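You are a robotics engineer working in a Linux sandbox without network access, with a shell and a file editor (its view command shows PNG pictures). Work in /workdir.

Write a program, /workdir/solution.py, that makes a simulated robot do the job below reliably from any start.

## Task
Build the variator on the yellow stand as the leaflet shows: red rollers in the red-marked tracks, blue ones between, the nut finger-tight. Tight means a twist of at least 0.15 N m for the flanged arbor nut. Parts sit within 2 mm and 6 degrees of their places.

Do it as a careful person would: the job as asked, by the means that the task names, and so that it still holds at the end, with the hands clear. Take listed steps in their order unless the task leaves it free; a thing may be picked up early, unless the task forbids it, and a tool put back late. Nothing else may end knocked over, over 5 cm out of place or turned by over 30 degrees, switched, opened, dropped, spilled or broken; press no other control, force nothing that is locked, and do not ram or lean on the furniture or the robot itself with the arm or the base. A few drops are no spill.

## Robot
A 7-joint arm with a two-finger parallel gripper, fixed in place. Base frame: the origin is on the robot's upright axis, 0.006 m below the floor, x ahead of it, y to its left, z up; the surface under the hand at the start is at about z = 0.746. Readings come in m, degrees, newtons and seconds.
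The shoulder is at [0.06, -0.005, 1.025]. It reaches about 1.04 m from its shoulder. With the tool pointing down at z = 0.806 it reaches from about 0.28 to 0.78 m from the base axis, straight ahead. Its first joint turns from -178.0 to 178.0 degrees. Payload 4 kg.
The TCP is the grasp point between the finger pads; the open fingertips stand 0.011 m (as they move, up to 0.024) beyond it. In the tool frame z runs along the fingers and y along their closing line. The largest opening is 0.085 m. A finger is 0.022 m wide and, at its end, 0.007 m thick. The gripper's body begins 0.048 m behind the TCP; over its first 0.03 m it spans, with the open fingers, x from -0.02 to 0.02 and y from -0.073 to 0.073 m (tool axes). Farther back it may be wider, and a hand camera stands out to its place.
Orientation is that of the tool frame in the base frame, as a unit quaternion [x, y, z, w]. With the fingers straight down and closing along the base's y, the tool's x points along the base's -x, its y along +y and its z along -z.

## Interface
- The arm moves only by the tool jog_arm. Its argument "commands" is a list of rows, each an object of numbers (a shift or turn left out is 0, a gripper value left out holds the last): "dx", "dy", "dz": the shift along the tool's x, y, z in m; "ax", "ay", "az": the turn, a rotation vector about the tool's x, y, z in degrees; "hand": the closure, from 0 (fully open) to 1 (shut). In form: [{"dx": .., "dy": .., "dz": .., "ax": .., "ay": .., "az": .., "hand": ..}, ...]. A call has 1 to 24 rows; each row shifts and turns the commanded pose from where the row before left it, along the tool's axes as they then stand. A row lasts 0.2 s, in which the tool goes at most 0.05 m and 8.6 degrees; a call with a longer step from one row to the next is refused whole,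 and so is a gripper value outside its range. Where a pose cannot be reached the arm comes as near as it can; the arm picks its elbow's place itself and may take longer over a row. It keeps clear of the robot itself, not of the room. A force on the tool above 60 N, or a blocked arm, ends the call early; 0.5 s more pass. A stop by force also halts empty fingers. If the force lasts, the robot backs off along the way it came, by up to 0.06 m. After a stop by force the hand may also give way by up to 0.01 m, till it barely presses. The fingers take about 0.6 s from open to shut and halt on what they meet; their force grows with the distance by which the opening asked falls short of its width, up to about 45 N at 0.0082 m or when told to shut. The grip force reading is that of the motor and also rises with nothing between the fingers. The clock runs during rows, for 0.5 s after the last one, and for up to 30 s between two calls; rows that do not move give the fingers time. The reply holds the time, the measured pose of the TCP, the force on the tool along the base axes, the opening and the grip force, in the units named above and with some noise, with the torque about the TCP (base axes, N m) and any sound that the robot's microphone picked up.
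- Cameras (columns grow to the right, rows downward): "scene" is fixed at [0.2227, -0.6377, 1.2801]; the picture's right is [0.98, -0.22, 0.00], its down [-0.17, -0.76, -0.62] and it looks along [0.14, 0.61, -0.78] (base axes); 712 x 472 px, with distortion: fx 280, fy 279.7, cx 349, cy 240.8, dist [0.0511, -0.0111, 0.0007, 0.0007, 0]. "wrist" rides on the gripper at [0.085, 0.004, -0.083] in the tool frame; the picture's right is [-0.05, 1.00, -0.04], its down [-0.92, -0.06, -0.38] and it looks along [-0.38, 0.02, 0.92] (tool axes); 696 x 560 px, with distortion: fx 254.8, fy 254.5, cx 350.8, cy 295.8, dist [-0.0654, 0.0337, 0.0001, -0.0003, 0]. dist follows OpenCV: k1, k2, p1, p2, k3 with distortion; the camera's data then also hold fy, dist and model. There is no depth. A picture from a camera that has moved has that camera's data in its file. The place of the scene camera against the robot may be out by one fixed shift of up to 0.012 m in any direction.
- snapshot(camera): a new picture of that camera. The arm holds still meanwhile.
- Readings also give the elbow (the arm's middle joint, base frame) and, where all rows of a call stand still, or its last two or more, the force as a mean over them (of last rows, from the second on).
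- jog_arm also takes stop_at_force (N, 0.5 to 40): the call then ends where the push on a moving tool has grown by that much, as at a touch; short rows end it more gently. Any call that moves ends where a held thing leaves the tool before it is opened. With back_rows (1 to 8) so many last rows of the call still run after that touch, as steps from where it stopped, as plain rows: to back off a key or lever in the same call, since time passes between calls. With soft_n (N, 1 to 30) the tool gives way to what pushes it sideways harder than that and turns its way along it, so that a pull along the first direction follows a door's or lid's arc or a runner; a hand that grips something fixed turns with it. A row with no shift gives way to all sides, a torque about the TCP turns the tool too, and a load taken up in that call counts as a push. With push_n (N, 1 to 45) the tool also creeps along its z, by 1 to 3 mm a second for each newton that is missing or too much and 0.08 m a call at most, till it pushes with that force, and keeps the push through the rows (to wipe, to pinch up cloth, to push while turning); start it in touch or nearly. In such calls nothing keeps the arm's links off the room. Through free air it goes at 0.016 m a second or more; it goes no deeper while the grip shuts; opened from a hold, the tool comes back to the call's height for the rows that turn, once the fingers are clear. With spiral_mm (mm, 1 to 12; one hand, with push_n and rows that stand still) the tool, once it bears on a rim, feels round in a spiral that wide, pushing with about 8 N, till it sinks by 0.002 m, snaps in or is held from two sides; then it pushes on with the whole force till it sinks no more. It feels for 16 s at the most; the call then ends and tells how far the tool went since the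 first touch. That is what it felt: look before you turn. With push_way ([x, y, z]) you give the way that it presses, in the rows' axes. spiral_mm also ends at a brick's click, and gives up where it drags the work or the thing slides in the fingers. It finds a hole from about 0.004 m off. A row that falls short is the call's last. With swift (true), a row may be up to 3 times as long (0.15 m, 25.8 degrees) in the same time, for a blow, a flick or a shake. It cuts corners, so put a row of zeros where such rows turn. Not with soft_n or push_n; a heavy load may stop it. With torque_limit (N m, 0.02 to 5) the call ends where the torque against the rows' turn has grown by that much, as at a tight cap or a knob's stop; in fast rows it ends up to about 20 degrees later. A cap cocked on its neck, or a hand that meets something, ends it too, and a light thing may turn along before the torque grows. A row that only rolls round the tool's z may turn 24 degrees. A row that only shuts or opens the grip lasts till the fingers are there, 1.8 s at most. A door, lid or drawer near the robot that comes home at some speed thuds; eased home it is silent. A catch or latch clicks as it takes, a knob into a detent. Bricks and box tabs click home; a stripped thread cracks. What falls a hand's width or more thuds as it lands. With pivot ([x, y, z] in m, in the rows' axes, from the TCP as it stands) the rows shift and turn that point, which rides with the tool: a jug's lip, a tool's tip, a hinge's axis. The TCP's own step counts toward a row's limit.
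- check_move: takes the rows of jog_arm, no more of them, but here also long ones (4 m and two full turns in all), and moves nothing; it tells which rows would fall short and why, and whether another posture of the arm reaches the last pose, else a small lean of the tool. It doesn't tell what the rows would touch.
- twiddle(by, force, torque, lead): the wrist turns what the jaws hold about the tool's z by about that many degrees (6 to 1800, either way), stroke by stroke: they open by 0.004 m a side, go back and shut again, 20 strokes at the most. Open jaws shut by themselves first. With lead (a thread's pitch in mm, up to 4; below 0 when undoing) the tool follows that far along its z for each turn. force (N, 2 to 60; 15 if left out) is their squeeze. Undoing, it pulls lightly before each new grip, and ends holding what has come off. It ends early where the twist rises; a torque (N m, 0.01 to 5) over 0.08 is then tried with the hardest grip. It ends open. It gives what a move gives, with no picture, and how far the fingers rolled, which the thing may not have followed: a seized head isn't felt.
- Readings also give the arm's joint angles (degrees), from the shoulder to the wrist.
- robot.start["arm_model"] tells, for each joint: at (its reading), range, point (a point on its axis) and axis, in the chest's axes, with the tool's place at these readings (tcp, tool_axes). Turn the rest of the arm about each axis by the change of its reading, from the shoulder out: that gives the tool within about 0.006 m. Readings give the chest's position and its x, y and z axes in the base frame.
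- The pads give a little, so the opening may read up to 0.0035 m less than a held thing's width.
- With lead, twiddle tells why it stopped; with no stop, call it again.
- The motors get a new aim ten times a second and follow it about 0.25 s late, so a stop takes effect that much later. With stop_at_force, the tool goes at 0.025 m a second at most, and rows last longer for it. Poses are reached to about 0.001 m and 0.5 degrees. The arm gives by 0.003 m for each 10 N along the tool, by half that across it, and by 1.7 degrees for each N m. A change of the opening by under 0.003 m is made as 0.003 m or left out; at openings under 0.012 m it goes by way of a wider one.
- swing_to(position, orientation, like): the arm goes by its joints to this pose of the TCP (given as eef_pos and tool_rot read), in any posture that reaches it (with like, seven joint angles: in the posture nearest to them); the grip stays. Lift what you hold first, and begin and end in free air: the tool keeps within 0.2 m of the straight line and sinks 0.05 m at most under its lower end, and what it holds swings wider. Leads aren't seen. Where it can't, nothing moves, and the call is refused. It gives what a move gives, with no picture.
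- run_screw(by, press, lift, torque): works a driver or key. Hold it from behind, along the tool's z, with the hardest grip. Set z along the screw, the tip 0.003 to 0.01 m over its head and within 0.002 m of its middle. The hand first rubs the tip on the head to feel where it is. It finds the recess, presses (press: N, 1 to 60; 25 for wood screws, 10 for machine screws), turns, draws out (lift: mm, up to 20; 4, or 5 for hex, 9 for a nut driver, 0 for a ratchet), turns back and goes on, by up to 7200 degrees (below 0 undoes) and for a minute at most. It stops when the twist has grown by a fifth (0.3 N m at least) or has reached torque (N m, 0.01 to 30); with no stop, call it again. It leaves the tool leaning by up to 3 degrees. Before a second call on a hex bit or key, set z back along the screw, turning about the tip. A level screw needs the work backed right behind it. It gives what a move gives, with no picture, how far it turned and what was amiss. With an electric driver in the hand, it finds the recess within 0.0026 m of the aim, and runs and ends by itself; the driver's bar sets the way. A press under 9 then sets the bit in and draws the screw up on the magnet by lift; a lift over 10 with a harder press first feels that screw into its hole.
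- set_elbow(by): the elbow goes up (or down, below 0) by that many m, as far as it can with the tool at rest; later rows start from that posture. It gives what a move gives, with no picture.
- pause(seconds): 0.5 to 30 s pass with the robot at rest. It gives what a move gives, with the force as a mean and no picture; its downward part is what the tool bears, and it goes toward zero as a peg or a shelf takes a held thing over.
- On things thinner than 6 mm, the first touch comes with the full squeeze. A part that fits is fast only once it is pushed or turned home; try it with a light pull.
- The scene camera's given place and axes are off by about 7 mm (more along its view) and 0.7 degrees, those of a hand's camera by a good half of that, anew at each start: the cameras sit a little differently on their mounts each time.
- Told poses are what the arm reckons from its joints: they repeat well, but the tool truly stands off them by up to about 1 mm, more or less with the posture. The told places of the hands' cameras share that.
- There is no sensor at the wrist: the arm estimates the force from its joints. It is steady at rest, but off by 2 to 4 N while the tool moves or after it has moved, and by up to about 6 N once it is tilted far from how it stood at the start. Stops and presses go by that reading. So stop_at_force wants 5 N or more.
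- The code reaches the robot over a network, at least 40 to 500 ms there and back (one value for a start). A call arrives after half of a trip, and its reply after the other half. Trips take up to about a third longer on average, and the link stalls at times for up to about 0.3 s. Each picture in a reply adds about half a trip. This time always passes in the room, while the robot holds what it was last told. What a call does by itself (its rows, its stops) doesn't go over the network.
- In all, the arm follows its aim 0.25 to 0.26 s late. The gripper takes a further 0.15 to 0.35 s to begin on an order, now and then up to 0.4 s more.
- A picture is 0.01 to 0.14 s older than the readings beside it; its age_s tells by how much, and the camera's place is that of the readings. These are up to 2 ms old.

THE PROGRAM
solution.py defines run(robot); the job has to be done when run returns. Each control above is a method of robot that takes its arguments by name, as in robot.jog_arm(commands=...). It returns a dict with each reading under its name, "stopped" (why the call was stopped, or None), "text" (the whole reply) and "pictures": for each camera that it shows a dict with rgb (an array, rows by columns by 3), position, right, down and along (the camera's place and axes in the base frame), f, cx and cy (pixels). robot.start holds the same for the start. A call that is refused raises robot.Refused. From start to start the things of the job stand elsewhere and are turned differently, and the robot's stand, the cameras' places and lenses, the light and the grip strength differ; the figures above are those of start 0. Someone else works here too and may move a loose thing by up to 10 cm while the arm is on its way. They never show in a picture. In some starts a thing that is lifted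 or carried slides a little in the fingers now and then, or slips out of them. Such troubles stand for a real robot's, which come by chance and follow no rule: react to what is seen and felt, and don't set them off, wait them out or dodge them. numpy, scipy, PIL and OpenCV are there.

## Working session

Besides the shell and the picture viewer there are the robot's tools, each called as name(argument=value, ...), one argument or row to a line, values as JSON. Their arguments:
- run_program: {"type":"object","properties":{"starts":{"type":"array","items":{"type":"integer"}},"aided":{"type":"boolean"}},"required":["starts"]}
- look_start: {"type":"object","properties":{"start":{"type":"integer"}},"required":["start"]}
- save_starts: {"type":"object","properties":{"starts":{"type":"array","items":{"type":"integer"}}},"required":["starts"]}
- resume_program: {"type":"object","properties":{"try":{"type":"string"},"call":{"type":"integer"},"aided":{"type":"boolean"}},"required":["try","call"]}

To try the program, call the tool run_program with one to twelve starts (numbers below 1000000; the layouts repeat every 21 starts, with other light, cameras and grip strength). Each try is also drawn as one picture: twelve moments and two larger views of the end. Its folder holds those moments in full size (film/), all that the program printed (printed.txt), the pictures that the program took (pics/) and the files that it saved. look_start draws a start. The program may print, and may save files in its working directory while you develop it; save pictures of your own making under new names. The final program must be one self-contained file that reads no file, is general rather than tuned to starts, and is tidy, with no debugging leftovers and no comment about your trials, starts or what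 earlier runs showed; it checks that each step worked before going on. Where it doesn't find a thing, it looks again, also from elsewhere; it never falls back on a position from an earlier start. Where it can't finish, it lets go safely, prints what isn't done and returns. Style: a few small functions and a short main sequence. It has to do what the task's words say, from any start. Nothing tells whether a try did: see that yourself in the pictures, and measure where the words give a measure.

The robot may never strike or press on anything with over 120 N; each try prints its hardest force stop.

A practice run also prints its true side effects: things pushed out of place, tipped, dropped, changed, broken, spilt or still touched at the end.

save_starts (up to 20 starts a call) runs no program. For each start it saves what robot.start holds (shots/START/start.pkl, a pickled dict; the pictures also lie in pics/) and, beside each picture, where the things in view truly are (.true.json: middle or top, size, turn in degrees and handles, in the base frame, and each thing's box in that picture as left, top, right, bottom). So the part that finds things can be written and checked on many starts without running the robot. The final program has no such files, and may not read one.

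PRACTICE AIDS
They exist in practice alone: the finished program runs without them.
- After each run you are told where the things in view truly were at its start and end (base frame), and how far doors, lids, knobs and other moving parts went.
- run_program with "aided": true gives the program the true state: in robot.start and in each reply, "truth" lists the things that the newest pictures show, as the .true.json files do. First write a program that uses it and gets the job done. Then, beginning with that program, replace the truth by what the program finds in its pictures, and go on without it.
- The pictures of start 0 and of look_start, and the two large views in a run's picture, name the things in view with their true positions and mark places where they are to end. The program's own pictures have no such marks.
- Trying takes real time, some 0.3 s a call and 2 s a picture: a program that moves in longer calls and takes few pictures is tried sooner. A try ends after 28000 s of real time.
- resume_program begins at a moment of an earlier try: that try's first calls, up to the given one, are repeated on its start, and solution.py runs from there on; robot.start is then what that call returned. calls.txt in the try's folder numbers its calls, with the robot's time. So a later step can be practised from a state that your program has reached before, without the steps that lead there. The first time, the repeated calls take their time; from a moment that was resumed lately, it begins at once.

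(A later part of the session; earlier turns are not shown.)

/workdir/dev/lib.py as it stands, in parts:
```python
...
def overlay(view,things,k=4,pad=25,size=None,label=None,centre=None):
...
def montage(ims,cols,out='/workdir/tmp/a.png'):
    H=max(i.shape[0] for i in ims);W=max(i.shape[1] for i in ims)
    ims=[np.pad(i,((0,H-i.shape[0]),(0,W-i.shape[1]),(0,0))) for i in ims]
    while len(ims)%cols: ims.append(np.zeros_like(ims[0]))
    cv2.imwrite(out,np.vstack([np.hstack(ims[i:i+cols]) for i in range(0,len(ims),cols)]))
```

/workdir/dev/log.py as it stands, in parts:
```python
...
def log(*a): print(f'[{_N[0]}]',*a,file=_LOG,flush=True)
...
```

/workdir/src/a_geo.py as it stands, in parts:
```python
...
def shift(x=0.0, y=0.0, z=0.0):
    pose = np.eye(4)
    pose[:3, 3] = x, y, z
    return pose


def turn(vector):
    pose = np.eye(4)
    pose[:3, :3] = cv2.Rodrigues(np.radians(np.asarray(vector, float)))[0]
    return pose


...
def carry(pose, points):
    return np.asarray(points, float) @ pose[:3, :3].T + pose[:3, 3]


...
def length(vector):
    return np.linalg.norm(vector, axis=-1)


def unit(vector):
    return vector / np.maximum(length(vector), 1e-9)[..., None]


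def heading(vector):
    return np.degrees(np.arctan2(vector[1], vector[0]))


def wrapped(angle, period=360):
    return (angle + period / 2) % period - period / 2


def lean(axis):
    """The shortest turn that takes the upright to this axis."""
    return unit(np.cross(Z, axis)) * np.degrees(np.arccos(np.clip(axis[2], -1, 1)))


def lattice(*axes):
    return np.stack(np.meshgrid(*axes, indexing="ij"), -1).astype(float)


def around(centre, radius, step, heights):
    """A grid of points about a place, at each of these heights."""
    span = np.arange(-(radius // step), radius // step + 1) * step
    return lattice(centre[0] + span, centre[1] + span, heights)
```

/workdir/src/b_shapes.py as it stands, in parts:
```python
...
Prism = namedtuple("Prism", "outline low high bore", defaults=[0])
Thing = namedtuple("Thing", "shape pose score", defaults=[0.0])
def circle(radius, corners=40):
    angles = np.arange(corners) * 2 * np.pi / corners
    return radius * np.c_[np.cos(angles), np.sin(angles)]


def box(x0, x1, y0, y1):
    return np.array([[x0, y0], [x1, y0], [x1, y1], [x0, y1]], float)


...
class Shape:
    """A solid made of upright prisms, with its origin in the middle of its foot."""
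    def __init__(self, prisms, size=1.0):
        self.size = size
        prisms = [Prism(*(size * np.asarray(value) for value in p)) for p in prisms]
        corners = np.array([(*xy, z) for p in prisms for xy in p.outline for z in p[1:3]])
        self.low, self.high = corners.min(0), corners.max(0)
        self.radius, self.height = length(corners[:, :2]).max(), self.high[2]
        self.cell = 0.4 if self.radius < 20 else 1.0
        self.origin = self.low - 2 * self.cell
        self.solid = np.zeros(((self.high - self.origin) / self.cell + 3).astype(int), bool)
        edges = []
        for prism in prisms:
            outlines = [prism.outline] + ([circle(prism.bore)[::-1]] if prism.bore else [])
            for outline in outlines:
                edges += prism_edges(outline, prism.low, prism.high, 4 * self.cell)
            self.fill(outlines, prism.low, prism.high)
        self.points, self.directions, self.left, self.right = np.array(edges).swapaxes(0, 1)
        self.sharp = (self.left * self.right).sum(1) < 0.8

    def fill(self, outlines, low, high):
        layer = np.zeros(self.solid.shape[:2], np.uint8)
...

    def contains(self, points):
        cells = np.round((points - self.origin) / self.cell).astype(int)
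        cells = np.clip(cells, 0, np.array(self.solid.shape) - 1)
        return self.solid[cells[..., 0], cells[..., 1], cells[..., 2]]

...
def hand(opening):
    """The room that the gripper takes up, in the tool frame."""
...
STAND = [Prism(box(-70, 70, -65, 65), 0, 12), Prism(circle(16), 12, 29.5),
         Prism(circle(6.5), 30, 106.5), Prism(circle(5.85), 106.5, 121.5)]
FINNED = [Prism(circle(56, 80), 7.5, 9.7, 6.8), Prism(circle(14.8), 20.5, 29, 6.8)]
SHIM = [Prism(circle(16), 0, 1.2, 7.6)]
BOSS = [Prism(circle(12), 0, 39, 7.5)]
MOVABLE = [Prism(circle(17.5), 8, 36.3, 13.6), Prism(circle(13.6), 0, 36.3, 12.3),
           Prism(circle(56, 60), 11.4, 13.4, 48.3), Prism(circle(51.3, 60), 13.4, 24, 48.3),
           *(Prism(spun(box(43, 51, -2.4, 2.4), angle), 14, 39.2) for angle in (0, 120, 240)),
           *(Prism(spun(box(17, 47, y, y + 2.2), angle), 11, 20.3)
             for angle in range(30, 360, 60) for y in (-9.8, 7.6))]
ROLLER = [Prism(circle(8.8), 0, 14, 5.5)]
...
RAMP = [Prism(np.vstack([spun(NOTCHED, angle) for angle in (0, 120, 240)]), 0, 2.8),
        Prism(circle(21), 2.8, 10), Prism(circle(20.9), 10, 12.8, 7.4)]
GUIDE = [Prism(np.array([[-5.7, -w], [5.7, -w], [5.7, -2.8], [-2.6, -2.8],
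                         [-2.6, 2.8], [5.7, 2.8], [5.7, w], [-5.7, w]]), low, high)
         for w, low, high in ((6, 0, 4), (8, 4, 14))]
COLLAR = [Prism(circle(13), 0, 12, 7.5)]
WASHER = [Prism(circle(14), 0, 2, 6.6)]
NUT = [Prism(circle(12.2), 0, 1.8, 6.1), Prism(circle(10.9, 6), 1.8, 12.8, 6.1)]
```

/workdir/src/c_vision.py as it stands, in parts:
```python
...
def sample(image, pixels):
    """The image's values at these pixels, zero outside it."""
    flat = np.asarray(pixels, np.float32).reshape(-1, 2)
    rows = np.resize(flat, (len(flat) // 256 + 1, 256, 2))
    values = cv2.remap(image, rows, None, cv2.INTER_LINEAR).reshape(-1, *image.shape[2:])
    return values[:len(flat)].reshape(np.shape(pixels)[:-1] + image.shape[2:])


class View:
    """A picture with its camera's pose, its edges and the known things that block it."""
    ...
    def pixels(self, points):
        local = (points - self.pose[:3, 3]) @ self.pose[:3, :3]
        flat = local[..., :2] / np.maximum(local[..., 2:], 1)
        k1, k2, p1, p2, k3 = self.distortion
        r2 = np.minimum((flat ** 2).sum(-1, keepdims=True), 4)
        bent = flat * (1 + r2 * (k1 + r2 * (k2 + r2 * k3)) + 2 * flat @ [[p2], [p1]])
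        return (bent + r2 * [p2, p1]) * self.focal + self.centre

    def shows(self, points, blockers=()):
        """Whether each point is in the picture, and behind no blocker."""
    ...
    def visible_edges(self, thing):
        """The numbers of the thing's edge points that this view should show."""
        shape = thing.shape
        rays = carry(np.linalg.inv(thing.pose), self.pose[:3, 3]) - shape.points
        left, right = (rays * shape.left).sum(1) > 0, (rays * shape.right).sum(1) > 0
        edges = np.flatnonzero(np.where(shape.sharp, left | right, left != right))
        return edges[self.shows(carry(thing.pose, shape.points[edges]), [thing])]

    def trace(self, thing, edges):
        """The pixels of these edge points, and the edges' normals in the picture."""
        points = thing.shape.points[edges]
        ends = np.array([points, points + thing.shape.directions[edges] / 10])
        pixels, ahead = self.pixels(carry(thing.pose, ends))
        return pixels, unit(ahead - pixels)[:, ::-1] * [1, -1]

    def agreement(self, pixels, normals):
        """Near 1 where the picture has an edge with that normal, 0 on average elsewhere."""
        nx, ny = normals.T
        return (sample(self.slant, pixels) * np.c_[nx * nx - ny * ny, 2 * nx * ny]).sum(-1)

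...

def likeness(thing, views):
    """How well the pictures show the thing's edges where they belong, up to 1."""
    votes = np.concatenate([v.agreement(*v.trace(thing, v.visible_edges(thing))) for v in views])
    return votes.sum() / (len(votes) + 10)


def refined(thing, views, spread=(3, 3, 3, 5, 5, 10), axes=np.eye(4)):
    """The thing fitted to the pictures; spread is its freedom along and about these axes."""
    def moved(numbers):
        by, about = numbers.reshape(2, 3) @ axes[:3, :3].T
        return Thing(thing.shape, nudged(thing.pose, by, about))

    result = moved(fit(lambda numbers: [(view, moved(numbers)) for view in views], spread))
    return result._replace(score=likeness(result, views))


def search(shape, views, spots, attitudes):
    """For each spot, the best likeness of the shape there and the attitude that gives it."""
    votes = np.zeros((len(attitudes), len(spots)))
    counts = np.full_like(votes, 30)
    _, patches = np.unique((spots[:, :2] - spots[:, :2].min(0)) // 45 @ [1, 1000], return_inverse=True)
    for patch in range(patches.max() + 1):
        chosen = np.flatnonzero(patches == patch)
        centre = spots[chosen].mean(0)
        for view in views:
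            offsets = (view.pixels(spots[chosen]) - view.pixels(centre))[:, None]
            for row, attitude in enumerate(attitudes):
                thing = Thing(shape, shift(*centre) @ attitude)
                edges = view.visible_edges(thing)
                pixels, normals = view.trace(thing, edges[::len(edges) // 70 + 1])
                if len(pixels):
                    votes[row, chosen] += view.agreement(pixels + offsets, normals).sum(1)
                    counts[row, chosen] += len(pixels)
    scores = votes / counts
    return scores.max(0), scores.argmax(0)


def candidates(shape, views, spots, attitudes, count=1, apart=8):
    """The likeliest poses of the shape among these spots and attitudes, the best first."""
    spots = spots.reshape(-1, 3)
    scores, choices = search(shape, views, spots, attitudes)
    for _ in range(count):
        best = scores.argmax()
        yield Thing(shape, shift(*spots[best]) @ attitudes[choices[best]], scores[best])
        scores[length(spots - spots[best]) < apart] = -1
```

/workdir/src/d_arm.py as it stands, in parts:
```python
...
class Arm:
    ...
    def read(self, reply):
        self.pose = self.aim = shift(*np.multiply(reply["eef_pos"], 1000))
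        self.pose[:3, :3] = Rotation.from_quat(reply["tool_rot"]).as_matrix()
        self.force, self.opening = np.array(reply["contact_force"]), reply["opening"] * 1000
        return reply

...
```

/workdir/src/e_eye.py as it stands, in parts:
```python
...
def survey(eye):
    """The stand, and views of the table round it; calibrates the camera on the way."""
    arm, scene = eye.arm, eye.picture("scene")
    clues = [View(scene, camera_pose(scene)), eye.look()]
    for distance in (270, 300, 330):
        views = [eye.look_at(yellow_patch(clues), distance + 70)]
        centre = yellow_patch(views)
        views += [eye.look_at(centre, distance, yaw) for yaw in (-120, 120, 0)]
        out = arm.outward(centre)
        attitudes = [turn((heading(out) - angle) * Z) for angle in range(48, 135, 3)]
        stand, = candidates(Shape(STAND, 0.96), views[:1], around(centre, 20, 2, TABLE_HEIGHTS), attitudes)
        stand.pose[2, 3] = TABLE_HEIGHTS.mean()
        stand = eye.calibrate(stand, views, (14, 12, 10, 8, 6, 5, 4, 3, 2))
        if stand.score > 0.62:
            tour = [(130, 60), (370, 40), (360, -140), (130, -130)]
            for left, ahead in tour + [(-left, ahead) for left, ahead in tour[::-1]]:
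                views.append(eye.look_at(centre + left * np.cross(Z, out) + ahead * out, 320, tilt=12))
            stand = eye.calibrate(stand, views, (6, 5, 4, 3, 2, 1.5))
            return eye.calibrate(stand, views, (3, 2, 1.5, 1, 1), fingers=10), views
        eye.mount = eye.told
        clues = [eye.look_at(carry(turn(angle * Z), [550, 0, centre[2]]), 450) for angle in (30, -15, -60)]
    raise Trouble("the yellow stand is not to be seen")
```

```bash
cd /workdir && sed -i 's/for angle in range(48, 135, 3)/for angle in range(0, 180, 3)/' src/e_eye.py && cat >> dev/lib.py <<'E'
def load(f,mount=None):
    p=pickle.load(open(f,'rb'))
    if p['rgb'].ndim!=3: p['rgb']=cv2.imdecode(p['rgb'],1)
    v=View(p,p['tool']@(p['mount'] if mount is None else mount),[Thing(hand(round(p['opening'])),p['tool'])]); v.tool=p['tool']; v.n=int(f[-7:-4]); return v
def dataset(d):
    c=pickle.load(open(d+'/cal.pkl','rb')); told,mount,pose,k,truth=c[:5]
    ns=c[5] if len(c)>5 else range(3,26,2)
    return Thing(Shape(STAND,k),pose),[load(f'{d}/v{n:03d}.pkl',mount) for n in ns],list(truth.values())
def fmt(T,ref=None):
    if ref is not None: T=np.linalg.inv(ref)@T
    return f"{T[:3,3].round(1)} lean{lean(T[:3,2]*np.sign(T[2,2]+1e-9))[:2].round(1)} yaw{heading(T[:3,0]):.1f}"
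E
cat > tmp/t.py <<'E'
exec(open('dev/lib.py').read())
ims=[]
for d in sorted(glob.glob('runs/016_*')):
    stand,V,T=dataset(d)
    az=heading(stand.pose[:3,3]-[60,0,0])
    grid=carry(shift(*stand.pose[:3,3])@turn(az*Z),lattice(np.arange(-280,260,1.5),np.arange(-520,580,1.5),[19]))[:,:,0]
    num=0;den=1e-9
    for v in V:
        m=cv2.resize(v.shows(grid[::8,::8]).astype(np.float32),grid.shape[1::-1])>.99
        r=v.pose[:3,3]-grid; w=m*(r[...,2]/length(r))**12
        num=num+w[...,None]*sample(v.rgb,v.pixels(grid)); den=den+w
    ims.append((num/den[...,None])[::-1,::-1,::-1].astype(np.uint8))
    print(d,V[0].focal[0],[(t['name'][9:13],carry(np.linalg.inv(shift(*stand.pose[:3,3])@turn(az*Z)),np.array(t['centre'])*1000).round(),t['size'],round(wrapped(t['yaw']-az+90))) for t in T if 'leaf' in t['name']],[t['tilt'] for t in T if 'nut' in t['name']])
montage(ims,2)
E
python3 tmp/t.py
```

```text
runs/016_start43 270.8 [('leaf', array([235.,  -7., 132.]), [0.42, 0.193, 0.265], 3)] [0]
runs/016_start44 319.3 [] [0]
runs/016_start45 219.3 [] [0]
runs/016_start47 234.6 [('leaf', array([281., -60., 133.]), [0.42, 0.193, 0.265], -6)] [0]
runs/016_start50 213.7 [] []
runs/016_start51 242.5 [] []
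runs/016_start52 243.3 [] [0]
runs/016_start53 240.6 [] []
```

View /workdir/tmp/a.png

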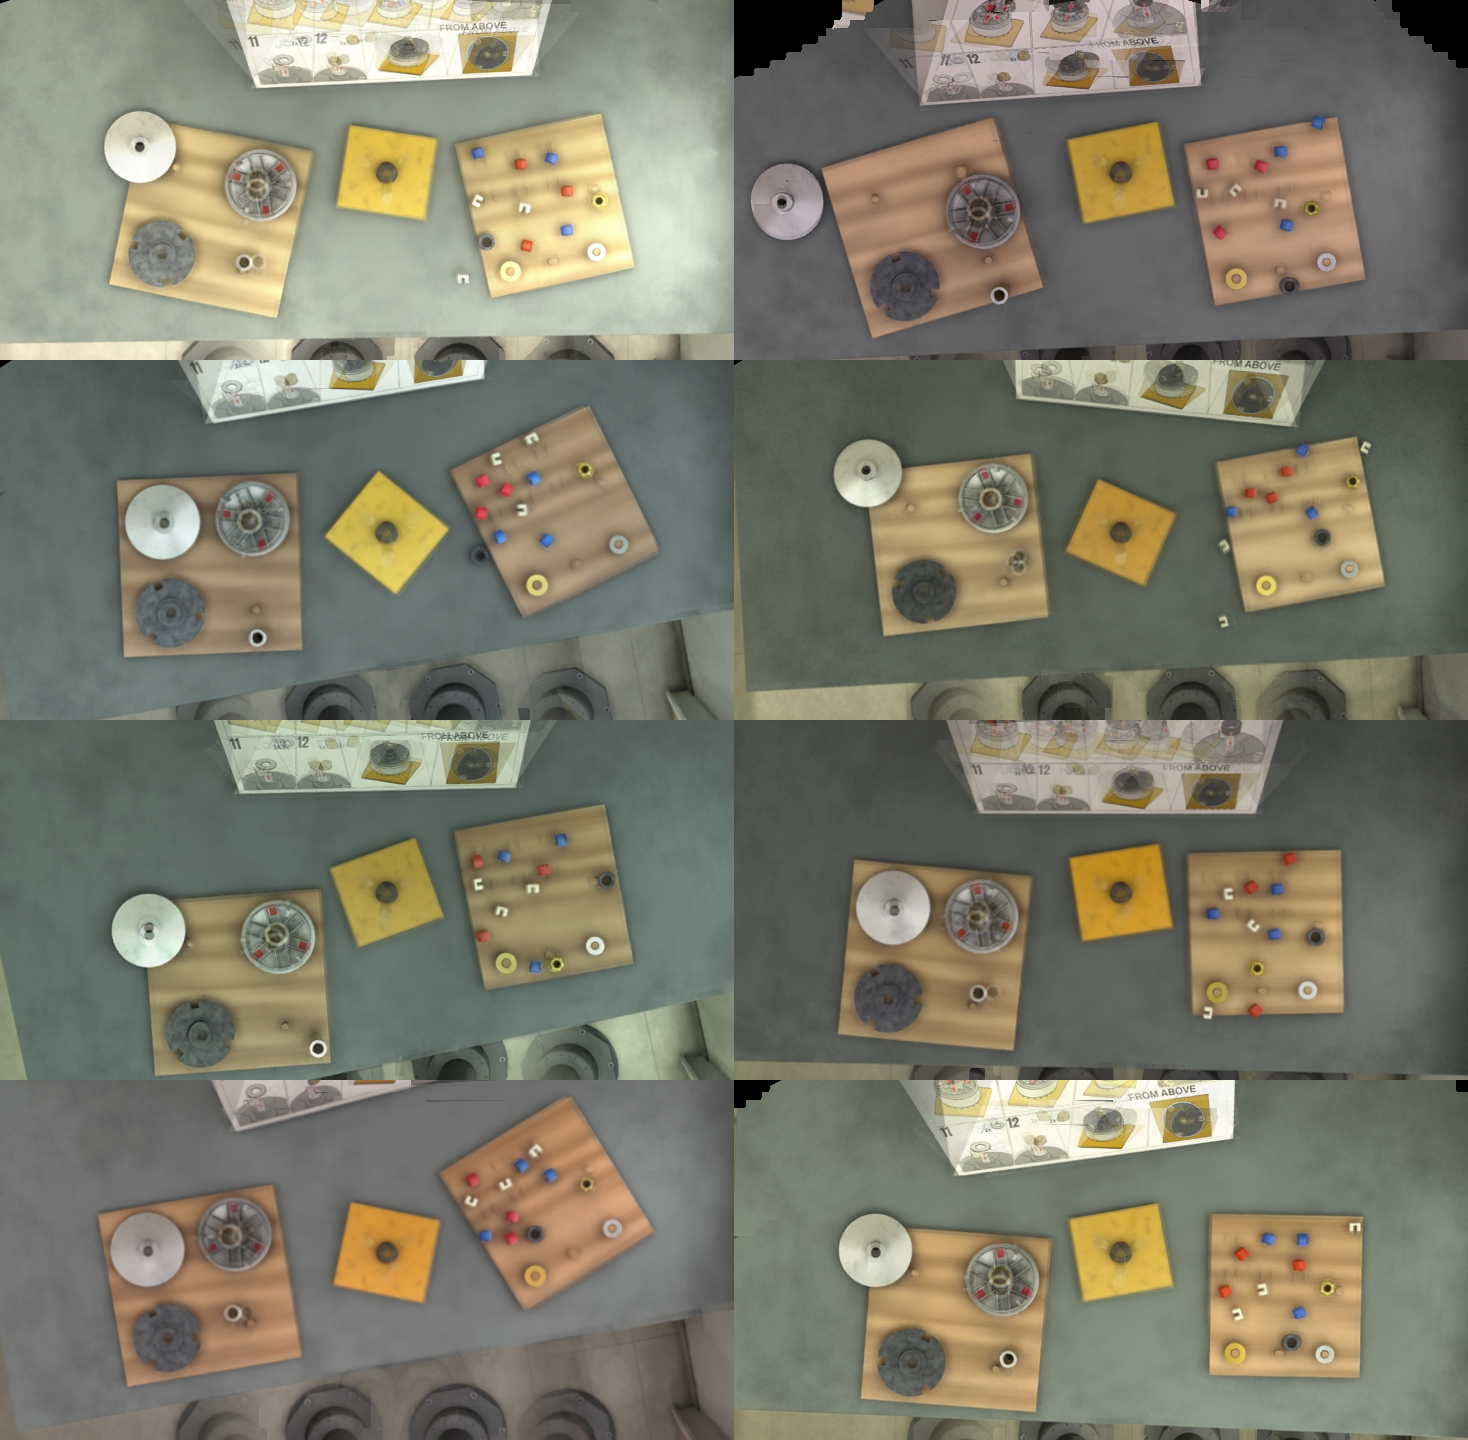

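```bash
cd /workdir && cat > tmp/t.py <<'E'
exec(open('dev/lib.py').read())
P={'finned':FINNED,'brass':SHIM,'long':BOSS,'movable':MOVABLE,'red':ROLLER,'blue':ROLLER,'notched':RAMP,'slide':GUIDE,'short':COLLAR,'arbor':WASHER,'flanged':NUT}
R={n:[] for n in P}
for d in sorted(glob.glob('runs/016_*'))+['runs/010_start0']:
    stand,V,T=dataset(d); k=stand.shape.size; seen=[]
    for t in T:
        n=t['name'].split()[0]; c=np.array(t['centre'])*1000
        if n not in P or any(length(c-s)<5 for s in seen): continue
        seen.append(c)
        sh=Shape(P[n],k); pose=shift(*c)@turn(t['yaw']*Z)@(turn(90*X) if P[n] is ROLLER else np.eye(4))@shift(0,0,-sh.height/2)
        W=sorted(V,key=lambda v:length(v.pose[:3,3]-c))[:4]
        f=refined(Thing(sh,pose),W)
        body=np.argwhere(sh.solid)*sh.cell+sh.origin; body=carry(f.pose,body[::len(body)//61])
        col=np.concatenate([sample(v.rgb,v.pixels(body[v.shows(body)])) for v in W]).mean(0)+8
        R[n].append([*np.log([col[0]/col[1],col[2]/col[1]]),np.log(col[1]),f.score,length(carry(f.pose,[0,0,sh.height/2])-c),*(col-8)])
for n,r in R.items():
    r=np.array(r); print(n,len(r),'min',r.min(0)[:4],'max',r.max(0)[:5],np.median(r,0)[5:].round())
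E
time python3 tmp/t.py
```

```text
finned 9 min [-0.08 -0.13  4.99  0.72] max [0.06 0.01 5.4  0.82 2.08] [175. 185. 171.]
brass 9 min [-0.   -0.68  5.21  0.82] max [ 0.18 -0.25  5.56  0.91  1.88] [222. 204. 109.]
long 9 min [-0.01 -0.24  4.7   0.72] max [ 0.14 -0.08  5.16  0.83  1.74] [127. 119. 102.]
movable 9 min [-0.05 -0.16  4.64  0.59] max [ 0.09 -0.03  5.09  0.67  2.31] [121. 122. 109.]
red 27 min [ 0.56 -0.58  4.13  0.55] max [0.99 0.1  4.85 0.71 2.03] [158.  67.  62.]
blue 27 min [-0.41  0.21  4.47  0.53] max [-0.13  0.45  5.09  0.73  1.55] [ 74.  98. 140.]
notched 9 min [-0.11 -0.08  4.36  0.59] max [0.04 0.07 5.02 0.71 1.95] [88. 90. 84.]
slide 27 min [-0.02 -0.21  5.1   0.39] max [ 0.1  -0.07  5.49  0.63  2.11] [200. 197. 164.]
short 9 min [-0.08 -0.13  4.26  0.65] max [0.07 0.04 4.8  0.76 1.65] [79. 76. 71.]
arbor 9 min [-0.03 -0.12  5.22  0.73] max [0.07 0.02 5.56 0.93 1.56] [221. 217. 199.]
flanged 5 min [ 0.05 -0.68  4.83  0.39] max [ 0.21 -0.43  5.43  0.59  1.66] [156. 125.  76.]
real	0m9.591s
user	0m9.551s
sys	0m0.236s
```

```bash
cd /workdir && cat > tmp/t.py <<'E'
exec(open('dev/lib.py').read())
stand,V,T=dataset('runs/010_start0'); k=stand.shape.size
T.append(dict(name='nut',centre=[.201,-.583,.761],yaw=126))
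ims=[]
for name,pr,run,ns in [('nut',NUT,15,(58,60)),('slide',GUIDE,14,(32,34)),('red',ROLLER,13,(6,8)),('notch',RAMP,14,(6,8)),('mov',MOVABLE,12,(6,8)),('finn',FINNED,10,(29,31))]:
    t=[t for t in T if t['name'].startswith(name)][0]; c=np.array(t['centre'])*1000
    sh=Shape(pr,k); pose=shift(*c)@turn(t['yaw']*Z)@(turn(90*X) if pr is ROLLER else np.eye(4))@shift(0,0,-sh.height/2)
    W=[load(f'runs/0{run}_start0/v{n:03d}.pkl') for n in ns]
    f=refined(Thing(sh,pose),W)
    ims+=[overlay(v,f,size=380,pad=6,label=f'{f.score:.2f}') for v in W]
montage(ims,4)
E
python3 tmp/t.py
```

```text
(no output)
```

View /workdir/tmp/a.png

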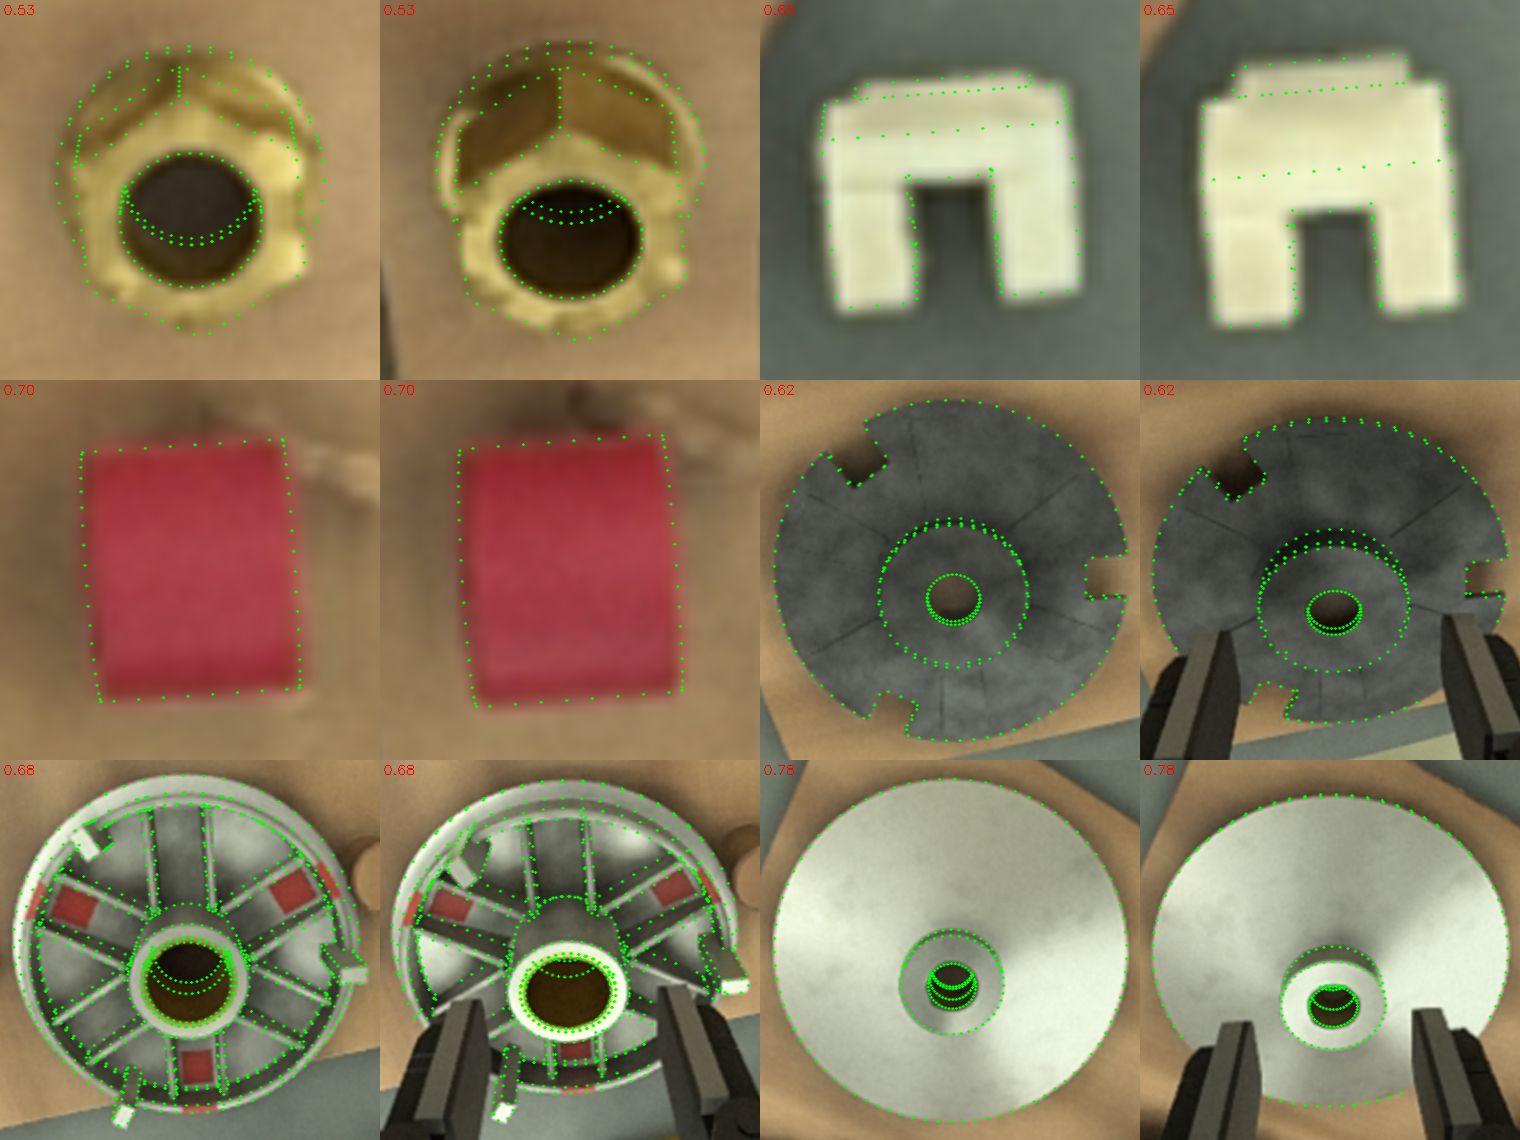

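```bash
cd /workdir && python3 - <<'E'
s=open('src/b_shapes.py').read()
s=s.replace("FINNED = [Prism(circle(56, 80), 7.5, 9.7, 6.8), Prism(circle(14.8), 20.5, 29, 6.8)]","FINNED = [Prism(circle(56, 80), 7.5, 9.7), Prism(circle(15), 20.5, 29, 6.8)]")
s=s.replace("Prism(circle(56, 60), 11.4, 13.4, 48.3)","Prism(circle(56, 60), 11.4, 13.4, 15.5)")
s=s.replace("Prism(circle(21), 2.8, 10), Prism(circle(20.9), 10, 12.8, 7.4)]","Prism(circle(21), 2.8, 12.8, 7.4)]")
s=s.replace("NUT = [Prism(circle(12.2), 0, 1.8, 6.1), Prism(circle(10.9, 6), 1.8, 12.8, 6.1)]","NUT = [Prism(circle(12.2), 0, 1.8, 8), Prism(circle(10.9, 6), 0, 12.8, 6.1)]")
s=s.replace("""        self.sharp = (self.left * self.right).sum(1) < 0.8
""","""        self.sharp = (self.left * self.right).sum(1) < 0.8
        self.body = np.random.default_rng(0).choice(np.argwhere(self.solid), 40) * self.cell + self.origin
""")
s=s.replace("""    def contains(self, points):""","""    def resembles(self, rgb):
        \"\"\"How well each colour suits the shape, from 0 to 1.\"\"\"
        return np.ones(rgb.shape[:-1])

    def contains(self, points):""")
open('src/b_shapes.py','w').write(s)
s=open('src/c_vision.py').read()
a=s.index('def likeness'); b=s.index('def refined')
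s=s[:a]+'''def likeness(thing, views):
    """How well the pictures show the thing's edges and colour where they belong, up to 1."""
    votes = np.concatenate([v.agreement(*v.trace(thing, v.visible_edges(thing))) for v in views])
    colour = colour_at(carry(thing.pose, thing.shape.body), views)
    return votes.sum() / (len(votes) + 10) * thing.shape.resembles(colour)


'''+s[b:]
s=s.replace('def likeness','''def nearest(views, point):
    return sorted(views, key=lambda view: length(view.pose[:3, 3] + 60 * view.pose[:3, 2] - point))[:3]


def colour_at(points, views):
    colours = np.concatenate([sample(v.rgb, v.pixels(points[v.shows(points)])) for v in views])
    return colours.sum(0) / max(len(colours), 1)


def likeness''')
a=s.index('def search'); b=s.index('def candidates')
s=s[:a]+'''def search(shape, views, spots, attitudes):
    """A quick likeness of the shape for each attitude at each of these spots, which lie close together."""
    centre = spots.mean(0)
    things = [Thing(shape, shift(*centre) @ attitude) for attitude in attitudes]
    views = [(v, (v.pixels(spots) - v.pixels(centre))[:, None]) for v in nearest(views, centre)]
    body = carry(things[0].pose, shape.body)
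    suits = np.max([shape.resembles(sample(view.rgb, view.pixels(body) + offsets).mean(1))
                    for view, offsets in views], 0)
    votes, counts = np.zeros((len(things), len(spots))), np.full((len(things), 1), 30)
    for row, thing in enumerate(things if suits.any() else ()):
        for view, offsets in views:
            edges = view.visible_edges(thing)
            pixels, normals = view.trace(thing, edges[::len(edges) // 70 + 1])
            votes[row, suits > 0] += view.agreement(pixels + offsets[suits > 0], normals).sum(1)
            counts[row] += len(pixels)
    return votes / counts * suits


def candidates(shape, views, spots, attitudes, count=1):
    """The likeliest poses of the shape among these spots and attitudes, the best first."""
    spots = spots.reshape(-1, 3)
    scores = np.zeros((len(attitudes), len(spots)))
    patches = (spots[:, :2] - spots[:, :2].min(0)) // 60 @ [1, 1000]
    for patch in np.unique(patches):
        scores[:, patches == patch] = search(shape, views, spots[patches == patch], attitudes)
    for _ in range(count):
        row, best = np.unravel_index(scores.argmax(), scores.shape)
        yield Thing(shape, shift(*spots[best]) @ attitudes[row], scores[row, best])
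        scores[:, length((spots - spots[best])[:, :2]) < shape.radius] = -1
'''
open('src/c_vision.py','w').write(s)
E
cat > src/f_parts.py <<'E'


# ---------------------------------------------------------------- the parts

# The fingers close to this width along the axis, on the point at this height. Their tips reach
# past it by depth, and no corner of them may sink further under it than room.
Hold = namedtuple("Hold", "width axis height depth room")

# A part looks the same when spun by its period. rests are the turns that lay it on a face, the
# usual one first. Going down, its foot enters the fit at the height entry, and ends at seat.
Kind = namedtuple("Kind", "name count prisms colour period rests entry seat holds")
ROUND, UPRIGHT, LEANING, LYING, OVERTURNED = 5, 0 * Y, 35 * Y, 90 * Y, 180 * Y

KINDS = [
    Kind("finned face", 1, FINNED, (175, 178, 168), ROUND, [UPRIGHT], 121.5, 23.3,
         [Hold(30.4, Y, 26, 4, 4.7)]),
    Kind("shim", 1, SHIM, (228, 208, 125), ROUND, [UPRIGHT], 121.5, 52.3,
         [Hold(32, Y, 0.6, 4.6, 6.5)]),
    Kind("boss", 1, BOSS, (138, 130, 110), ROUND, [UPRIGHT, LYING], 121.5, 53.5,
         [Hold(24, Y, 28, 8, 10)]),
    Kind("movable face", 1, MOVABLE, (124, 122, 110), 120, [UPRIGHT], 121.5, 53.5,
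         [Hold(34.6, Y, 31, 7, 9)]),
    *(Kind(name, 3, ROLLER, colour, ROUND, [LYING, UPRIGHT], 82.6, 71.3,
           [Hold(14, Z, 7, 1.5, 7), Hold(17.6, Y, 7, 3, 5.5)])
      for name, colour in (("red roller", (180, 80, 62)), ("blue roller", (80, 108, 154)))),
    Kind("ramp plate", 1, RAMP, (95, 98, 97), 120, [UPRIGHT], 121.5, 82.5,
         [Hold(42, Y, 8.5, 4, 4.7)]),
    Kind("slide guide", 3, GUIDE, (198, 192, 164), 360,
         [UPRIGHT, LYING, -LYING, 90 * X, -90 * X, OVERTURNED], 92.7, 80.9,
         [Hold(16, Y, 10, 3.3, 5), Hold(11.4, X, 10, 3.3, 5)]),
    Kind("collar", 1, COLLAR, (84, 84, 80), ROUND, [UPRIGHT, LEANING, LYING], 121.5, 95.3,
         [Hold(26, Y, 8, 4, 6)]),
    Kind("washer", 1, WASHER, (204, 200, 190), ROUND, [UPRIGHT], 121.5, 107.3,
         [Hold(28, Y, 1, 4.5, 7)]),
    Kind("nut", 1, NUT, (170, 148, 82), 60, [UPRIGHT, LEANING, LYING, OVERTURNED], 121.5, 109.3,
         [Hold(19, Y, 8, 4, 5.3)]),
]


def tone(rgb):
    """A colour's redness, blueness and brightness, on a logarithmic scale."""
    return np.log(np.add(rgb, 8)) @ [[1, 0, 0], [-1, -1, 1], [0, 1, 0]]


class Part(Shape):
    """A kind of part, in the size that it has here."""

    def __init__(self, kind, size):
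        super().__init__(kind.prisms, size)
        self.kind = kind
        self.spins = np.array([turn(angle * Z) for angle in range(0, 360, kind.period)])

    def resembles(self, rgb):
        usual = tone(self.kind.colour)
        slack = [0.12 + 0.3 * length(usual[:2])] * 2 + [0.5]
        return np.clip(2 - np.abs((tone(rgb) - usual) / slack).max(-1), 0, 1)

    def resting(self, rest, yaws):
        """Its poses on a level surface, with its middle over the origin."""
        pose = turn(rest) @ shift(z=-self.height / 2)
        pose[2, 3] -= carry(pose, self.points)[:, 2].min()
        return [turn(yaw * Z) @ pose for yaw in yaws]

    def looks_round(self, rest):
        return self.kind.period < 360 and length(rest) % 180 == 0


# ---------------------------------------------------------------- finding things

CREDIBLE = 0.33
LEVEL, LOOSE = (3, 3, 3, 0.1, 0.1, 10), (3, 3, 3, 15, 15, 10)


def middle(thing):
    return carry(thing.pose, thing.shape.height / 2 * Z)


def outline(thing):
    return carry(thing.pose, thing.shape.points)


def best(things):
    return max(things, key=lambda thing: thing.score)


def best_spin(thing, views, angles, spread=LEVEL):
    """The thing refined from the likeliest of these spins about its axis."""
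    options = [Thing(thing.shape, thing.pose @ turn(angle * Z)) for angle in angles]
    options.sort(key=lambda option: -likeness(option, views))
    return best(refined(option, views, spread) for option in options[:3])


def pinpoint(thing, views):
    """The pose of a part that lies about there, on whichever face."""
    part, options = thing.shape, []
    views = nearest(views, middle(thing))
    spots = around(middle(thing), 6, 1, outline(thing)[:, 2].min() + np.arange(-9, 10, 3))
    for rest in part.kind.rests:
        yaws = [0] if part.looks_round(rest) else range(0, 360, 15)
        found = refined(*candidates(part, views, spots, part.resting(rest, yaws)), views, LEVEL)
        leaning = refined(refined(found, views, LOOSE), views, LOOSE)
        found, spread = (leaning, LOOSE) if leaning.score > found.score + 0.03 else (found, LEVEL)
        if part.kind.period in (60, 120):
            found = best_spin(found, views, range(0, part.kind.period, 5), spread)
        options.append(found._replace(score=found.score * (0.9 if options else 1)))
    return best(options)


def sightings(part, views, spots, rests):
    """Poses in which the part may lie on these spots."""
    for rest in rests:
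        yaws = [0] if part.looks_round(rest) else range(0, 180, 30)
        for rough in candidates(part, views, spots, part.resting(rest, yaws), 2 * part.kind.count + 2):
            yield refined(rough, nearest(views, middle(rough)), LOOSE)


def newcomers(found, known):
    """The credible ones of the found things that have a place of their own, the best first."""
    things = list(known)
    for thing in sorted(found, key=lambda thing: -thing.score):
        apart = all(length((middle(thing) - middle(other))[:2]) > max(thing.shape.radius, other.shape.radius)
                    for other in things)
        wanted = sum(other.shape is thing.shape for other in things) < thing.shape.kind.count
        if thing.score > CREDIBLE and apart and wanted:
            things.append(thing)
    return things[len(known):]


def find_leaflet(views, foot, out):
    """The pose of the leaflet's lower edge, which is looked for behind the stand's foot."""
    edge, span = Shape([Prism(box(-210, 210, 0, 3), 0, 2)]), np.arange(-150, 150)[:, None]
    attitudes = [turn((heading(out) - 90 + angle) * Z) for angle in np.arange(-30, 30, 0.5)]
    line, = candidates(edge, views, foot + (230 + span) * out, attitudes)
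    line, = candidates(edge, views, carry(line.pose, 1.5 * span * X), [turn(heading(line.pose[:, 0]) * Z)])
    return line.pose
E
cat > tmp/det.py <<'E'
exec(open('dev/lib.py').read())
cv2.setNumThreads(1)
for d in sys.argv[1:]:
    stand,V,T=dataset(d); k=stand.shape.size; foot=stand.pose[:3,3]; out=unit((foot-[60,0,0])*[1,1,0]); t0=time.time()
    L=find_leaflet(V,foot,out); msg=f'{d} leaf {time.time()-t0:.0f}s '+str([(carry(np.linalg.inv(L),np.array(t['centre'])*1000).round(),round(t['yaw']-heading(L[:,0]))) for t in T if 'leaf' in t['name']])+str(carry(np.linalg.inv(L),foot).round())
    spots=carry(shift(*foot)@turn(heading(out)*Z),lattice(np.arange(-300,280,2),np.arange(-560,560,2),[0,9*k,18*k])).reshape(-1,3)
    l=carry(np.linalg.inv(L),spots); spots=spots[(np.abs(l[:,0])>215)|(l[:,1]<0)]
    found=[]
    for kind in KINDS:
        t0=time.time(); p=Part(kind,k); found+=sightings(p,V,spots,kind.rests[:1]); msg+=f' {time.time()-t0:.0f}'
    print(msg); t0=time.time()
    new=newcomers(found,[stand]); o=[]
    for kind in KINDS:
        r=[]
        for f in [f for f in new if f.shape.kind is kind]:
            g=pinpoint(f,V); t=min(T,key=lambda t:length(np.array(t['centre'])*1000-middle(g))); e=length(np.array(t['centre'])*1000-middle(g))
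            tilt=length(lean(g.pose[:3,2])); tilt=abs(tilt-length(kind.rests[0]))
            r.append(f'{g.score:.2f}'+('' if e<2.5 and kind.name.split()[0] in t['name'] else f"!{t['name'][:5]}{e:.0f}")+(f"/t{tilt:.0f}:{t['tilt']}" if tilt>2 or t['tilt']>2 else ''))
        rest=[f.score for f in found if f.shape.kind is kind and not any(length(middle(f)-middle(n))<6 and n.shape is f.shape for n in new)]
        o.append(kind.name[:4]+' '+' '.join(r)+' MISSING'*(kind.count-len(r))+f' ({max(rest+[0]):.2f})')
    print('   ',' | '.join(o).replace('0.','.'),f'{time.time()-t0:.0f}s',flush=True)
E
export OMP_NUM_THREADS=1 OPENBLAS_NUM_THREADS=1; (python3 tmp/det.py runs/016_start4[37] > tmp/o1 2>&1 & python3 tmp/det.py runs/016_start4[45] > tmp/o2 2>&1; wait); cat tmp/o1 tmp/o2
```

```text
runs/016_start43 leaf 1s [(array([ -5.,  94., 132.]), 1)][ -23. -141.    0.] 5 5 4 7 7 14 5 17 5 5 5
    finn .83 (.69) | shim .78 (.51) | boss .70 (.52) | mova .69 (.19) | red  .57 .54 .60 (.37) | blue .69 .67 .65 (.21) | ramp .68 (.38) | slid .58 .49 MISSING (.24) | coll .74 (.47) | wash .85 (.65) | nut .59 (.38) 8s
runs/016_start47 leaf 1s [(array([ -3.,  95., 133.]), 0)][ -34. -191.    0.] 5 5 5 7 6 14 5 18 5 5 5
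    finn .80/t6:7 (.49) | shim .79 (.43) | boss .75 (.47) | mova .68 (.19) | red  .60 .56 .57 (.40) | blue .60 .39 .63 (.36) | ramp .57 (.26) | slid .50 .45!slide4/t175:0 MISSING (.29) | coll .73 (.58) | wash .73 (.37) | nut .54 (.43) 8s
runs/016_start44 leaf 1s [][  74. -125.    0.] 5 4 4 6 8 12 5 14 4 4 5
    finn .83!finne3 (.41) | shim .87 (.42) | boss .78 (.31) | mova .69!movab3 (.15) | red  .69 .67 .65!red w4 (.34) | blue .70 .70 .62 (.41) | ramp .68 (.27) | slid .37/t84:0 .50 MISSING (.32) | coll .69 (.57) | wash .89 (.85) | nut .61 (.43) 7s
runs/016_start45 leaf 1s [][  -1. -211.    0.] 5 5 5 7 6 16 5 17 5 5 5
    finn .81 (.70) | shim .90 (.41) | boss .74 (.45) | mova .68 (.24) | red  .69 .64 .60 (.22) | blue .68 .69 .64 (.34) | ramp .64 (.34) | slid .55 .50 MISSING (.35) | coll .63 (.47) | wash .88 (.61) | nut .62 (.42) 8s
```

```bash
cd /workdir && python3 - <<'E'
s=open('src/f_parts.py').read()
a=s.index('    def resting'); b=s.index('# ---------------------------------------------------------------- finding')
s=s[:a]+'''    def resting(self, rest, yaws):
        """Its poses on a level surface, with its middle over the origin."""
        pose = turn(rest) @ shift(z=-self.height / 2)
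        pose[2, 3] -= carry(pose, self.points)[:, 2].min()
        return [turn(yaw * Z) @ pose for yaw in yaws]

    def aspects(self, rest, step):
        """Those of its resting poses that look clearly different."""
        span = 360 if self.kind.period == 360 or length(rest) % 180 else step
        return self.resting(rest, range(0, span, step))


'''+s[b:]
s=s.replace('''def pinpoint(thing, views):
    """The pose of a part that lies about there, on whichever face."""''','''def pinpoint(thing, views, rests):
    """The pose of a part that lies about there, in one of these rests."""''')
s=s.replace('''    for rest in part.kind.rests:
        yaws = [0] if part.looks_round(rest) else range(0, 360, 15)
        found = refined(*candidates(part, views, spots, part.resting(rest, yaws)), views, LEVEL)
''','''    for rest in rests:
        found = refined(*candidates(part, views, spots, part.aspects(rest, 15)), views, LEVEL)
''')
s=s.replace('''        yaws = [0] if part.looks_round(rest) else range(0, 180, 30)
        for rough in candidates(part, views, spots, part.resting(rest, yaws), 2 * part.kind.count + 2):
            yield refined(rough, nearest(views, middle(rough)), LOOSE)
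''','''        for rough in candidates(part, views, spots, part.aspects(rest, 40), 3 * part.kind.count):
            yield pinpoint(rough, views, [rest])
''')
open('src/f_parts.py','w').write(s)
s=open('src/c_vision.py').read()
s=s.replace("body = carry(things[0].pose, shape.body)","body = carry(things[0].pose, shape.body[:12])")
open('src/c_vision.py','w').write(s)
s=open('tmp/det.py').read()
s=s.replace("g=pinpoint(f,V);","g=f;").replace("e<2.5","e<3.5")
open('tmp/det.py','w').write(s)
E
export OMP_NUM_THREADS=1 OPENBLAS_NUM_THREADS=1; (python3 tmp/det.py runs/016_start4[3457] > tmp/o1 2>&1 & python3 tmp/det.py runs/016_start5* > tmp/o2 2>&1; wait); cat tmp/o1 tmp/o2
```

```text
runs/016_start43 leaf 1s [(array([ -5.,  94., 132.]), 1)][ -23. -141.    0.] 4 4 3 8 9 21 5 26 4 4 4
    finn .83 (.68) | shim .78 (.49) | boss .70 (.46) | mova .68 (.19) | red  .65/t3:0 .60/t5:0 .44/t16:0 (.29) | blue .69 .67 .65 (.61) | ramp .68 (.39) | slid .58 .50 .49 (.32) | coll .75 (.47) | wash .85 (.65) | nut .59 (.36) 0s
runs/016_start44 leaf 2s [][  74. -125.    0.] 4 3 3 6 13 17 4 20 3 3 4
    finn .83 (.41) | shim .87 (.45) | boss .77 (.43) | mova .69 (.19) | red  .69 .67 .65 (.41) | blue .70 .70 .62 (.39) | ramp .68 (.41) | slid .51 .50 .35!slide6 (.28) | coll .69 (.55) | wash .89 (.85) | nut .61 (.41) 0s
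runs/016_start45 leaf 1s [][  -1. -211.    0.] 4 4 4 8 9 25 5 26 4 4 5
    finn .81 (.70) | shim .90 (.45) | boss .76 (.45) | mova .68 (.24) | red  .69 .64 .61 (.29) | blue .69 .68 .64 (.37) | ramp .64 (.38) | slid .61 .55 .50 (.33) | coll .63 (.41) | wash .88 (.62) | nut .62 (.45) 0s
runs/016_start47 leaf 1s [(array([ -3.,  95., 133.]), 0)][ -34. -191.    0.] 4 4 4 8 9 22 5 26 4 4 4
    finn .80/t6:7 (.63) | shim .79 (.41) | boss .76 (.60) | mova .68 (.23) | red  .60 .57 .56 (.30) | blue .63 .60 .55/t12:0 (.18) | ramp .57 (.28) | slid .50 .47 .43 (.27) | coll .73 (.55) | wash .73 (.31) | nut .54 (.43) 0s
runs/016_start50 leaf 1s [][   2. -158.    0.] 4 4 4 8 8 22 5 26 4 4 5
    finn .82 (.70) | shim .91 (.36) | boss .76 (.49) | mova .69 (.21) | red  .63 .62 .54 (.44) | blue .66 .62 .60 (.11) | ramp .65 (.30) | slid .57 .54 .54 (.34) | coll .71 (.43) | wash .93 (.41) | nut .62!blue 34 (.41) 0s
runs/016_start51 leaf 2s [][  -5. -122.    0.] 4 4 4 8 10 22 5 24 4 4 4
    finn .80 (.67) | shim .84 (.39) | boss .75 (.43) | mova .64 (.22) | red  .61 .61 .60/t7:0 (.42) | blue .68 .67 .67 (.23) | ramp .63 (.37) | slid .56/t10:0 .50 .46 (.29) | coll .74 (.47) | wash .91 (.50) | nut .59!blue 58 (.40) 0s
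runs/016_start52 leaf 2s [][ -39. -241.    0.] 5 4 4 8 17 24 5 28 4 4 5
    finn .81 (.64) | shim .85 (.42) | boss .69 (.47) | mova .65 (.23) | red  .62 .58 .43 (.32) | blue .68 .63 .60 (.34) | ramp .63 (.35) | slid .62/t5:0 .61 .59 (.34) | coll .75 (.69) | wash .86 (.66) | nut .54/t13:0 (.44) 0s
runs/016_start53 leaf 2s [][  12. -151.    0.] 4 4 4 8 9 20 4 24 4 3 4
    finn .82 (.69) | shim .69 (.48) | boss .80 (.42) | mova .64 (.22) | red  .66 .64 .61 (.46) | blue .67 .63/t5:0 .58 (.33) | ramp .65 (.37) | slid .63 .44 .41 (.24) | coll .76 (.46) | wash .89 (.53) | nut .60!red w56 (.41) 0s
```

```bash
cd /workdir && cat > tmp/t.py <<'E'
exec(open('dev/lib.py').read())
ims=[]
for d,ki in (('44',9),('52',8),('47',2),('44',7)):
    stand,V,T=dataset('runs/016_start'+d); k=stand.shape.size; foot=stand.pose[:3,3]; out=unit((foot-[60,0,0])*[1,1,0]); L=find_leaflet(V,foot,out)
    spots=carry(shift(*foot)@turn(heading(out)*Z),lattice(np.arange(-300,280,2),np.arange(-560,560,2),[0,9*k,18*k])).reshape(-1,3)
    l=carry(np.linalg.inv(L),spots); spots=spots[(np.abs(l[:,0])>215)|(l[:,1]<0)]
    p=Part(KINDS[ki],k)
    for f in sorted(sightings(p,V,spots,p.kind.rests[:1]),key=lambda t:-t.score)[:5]:
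        ims.append(overlay(nearest(V,middle(f))[0],f,size=200,pad=12,label=f'{d} {f.score:.2f} z{f.pose[2,3]-foot[2]:.0f} t{length(lean(f.pose[:3,2])):.0f}'))
montage(ims,7)
E
python3 tmp/t.py
```

```text
(no output)
```

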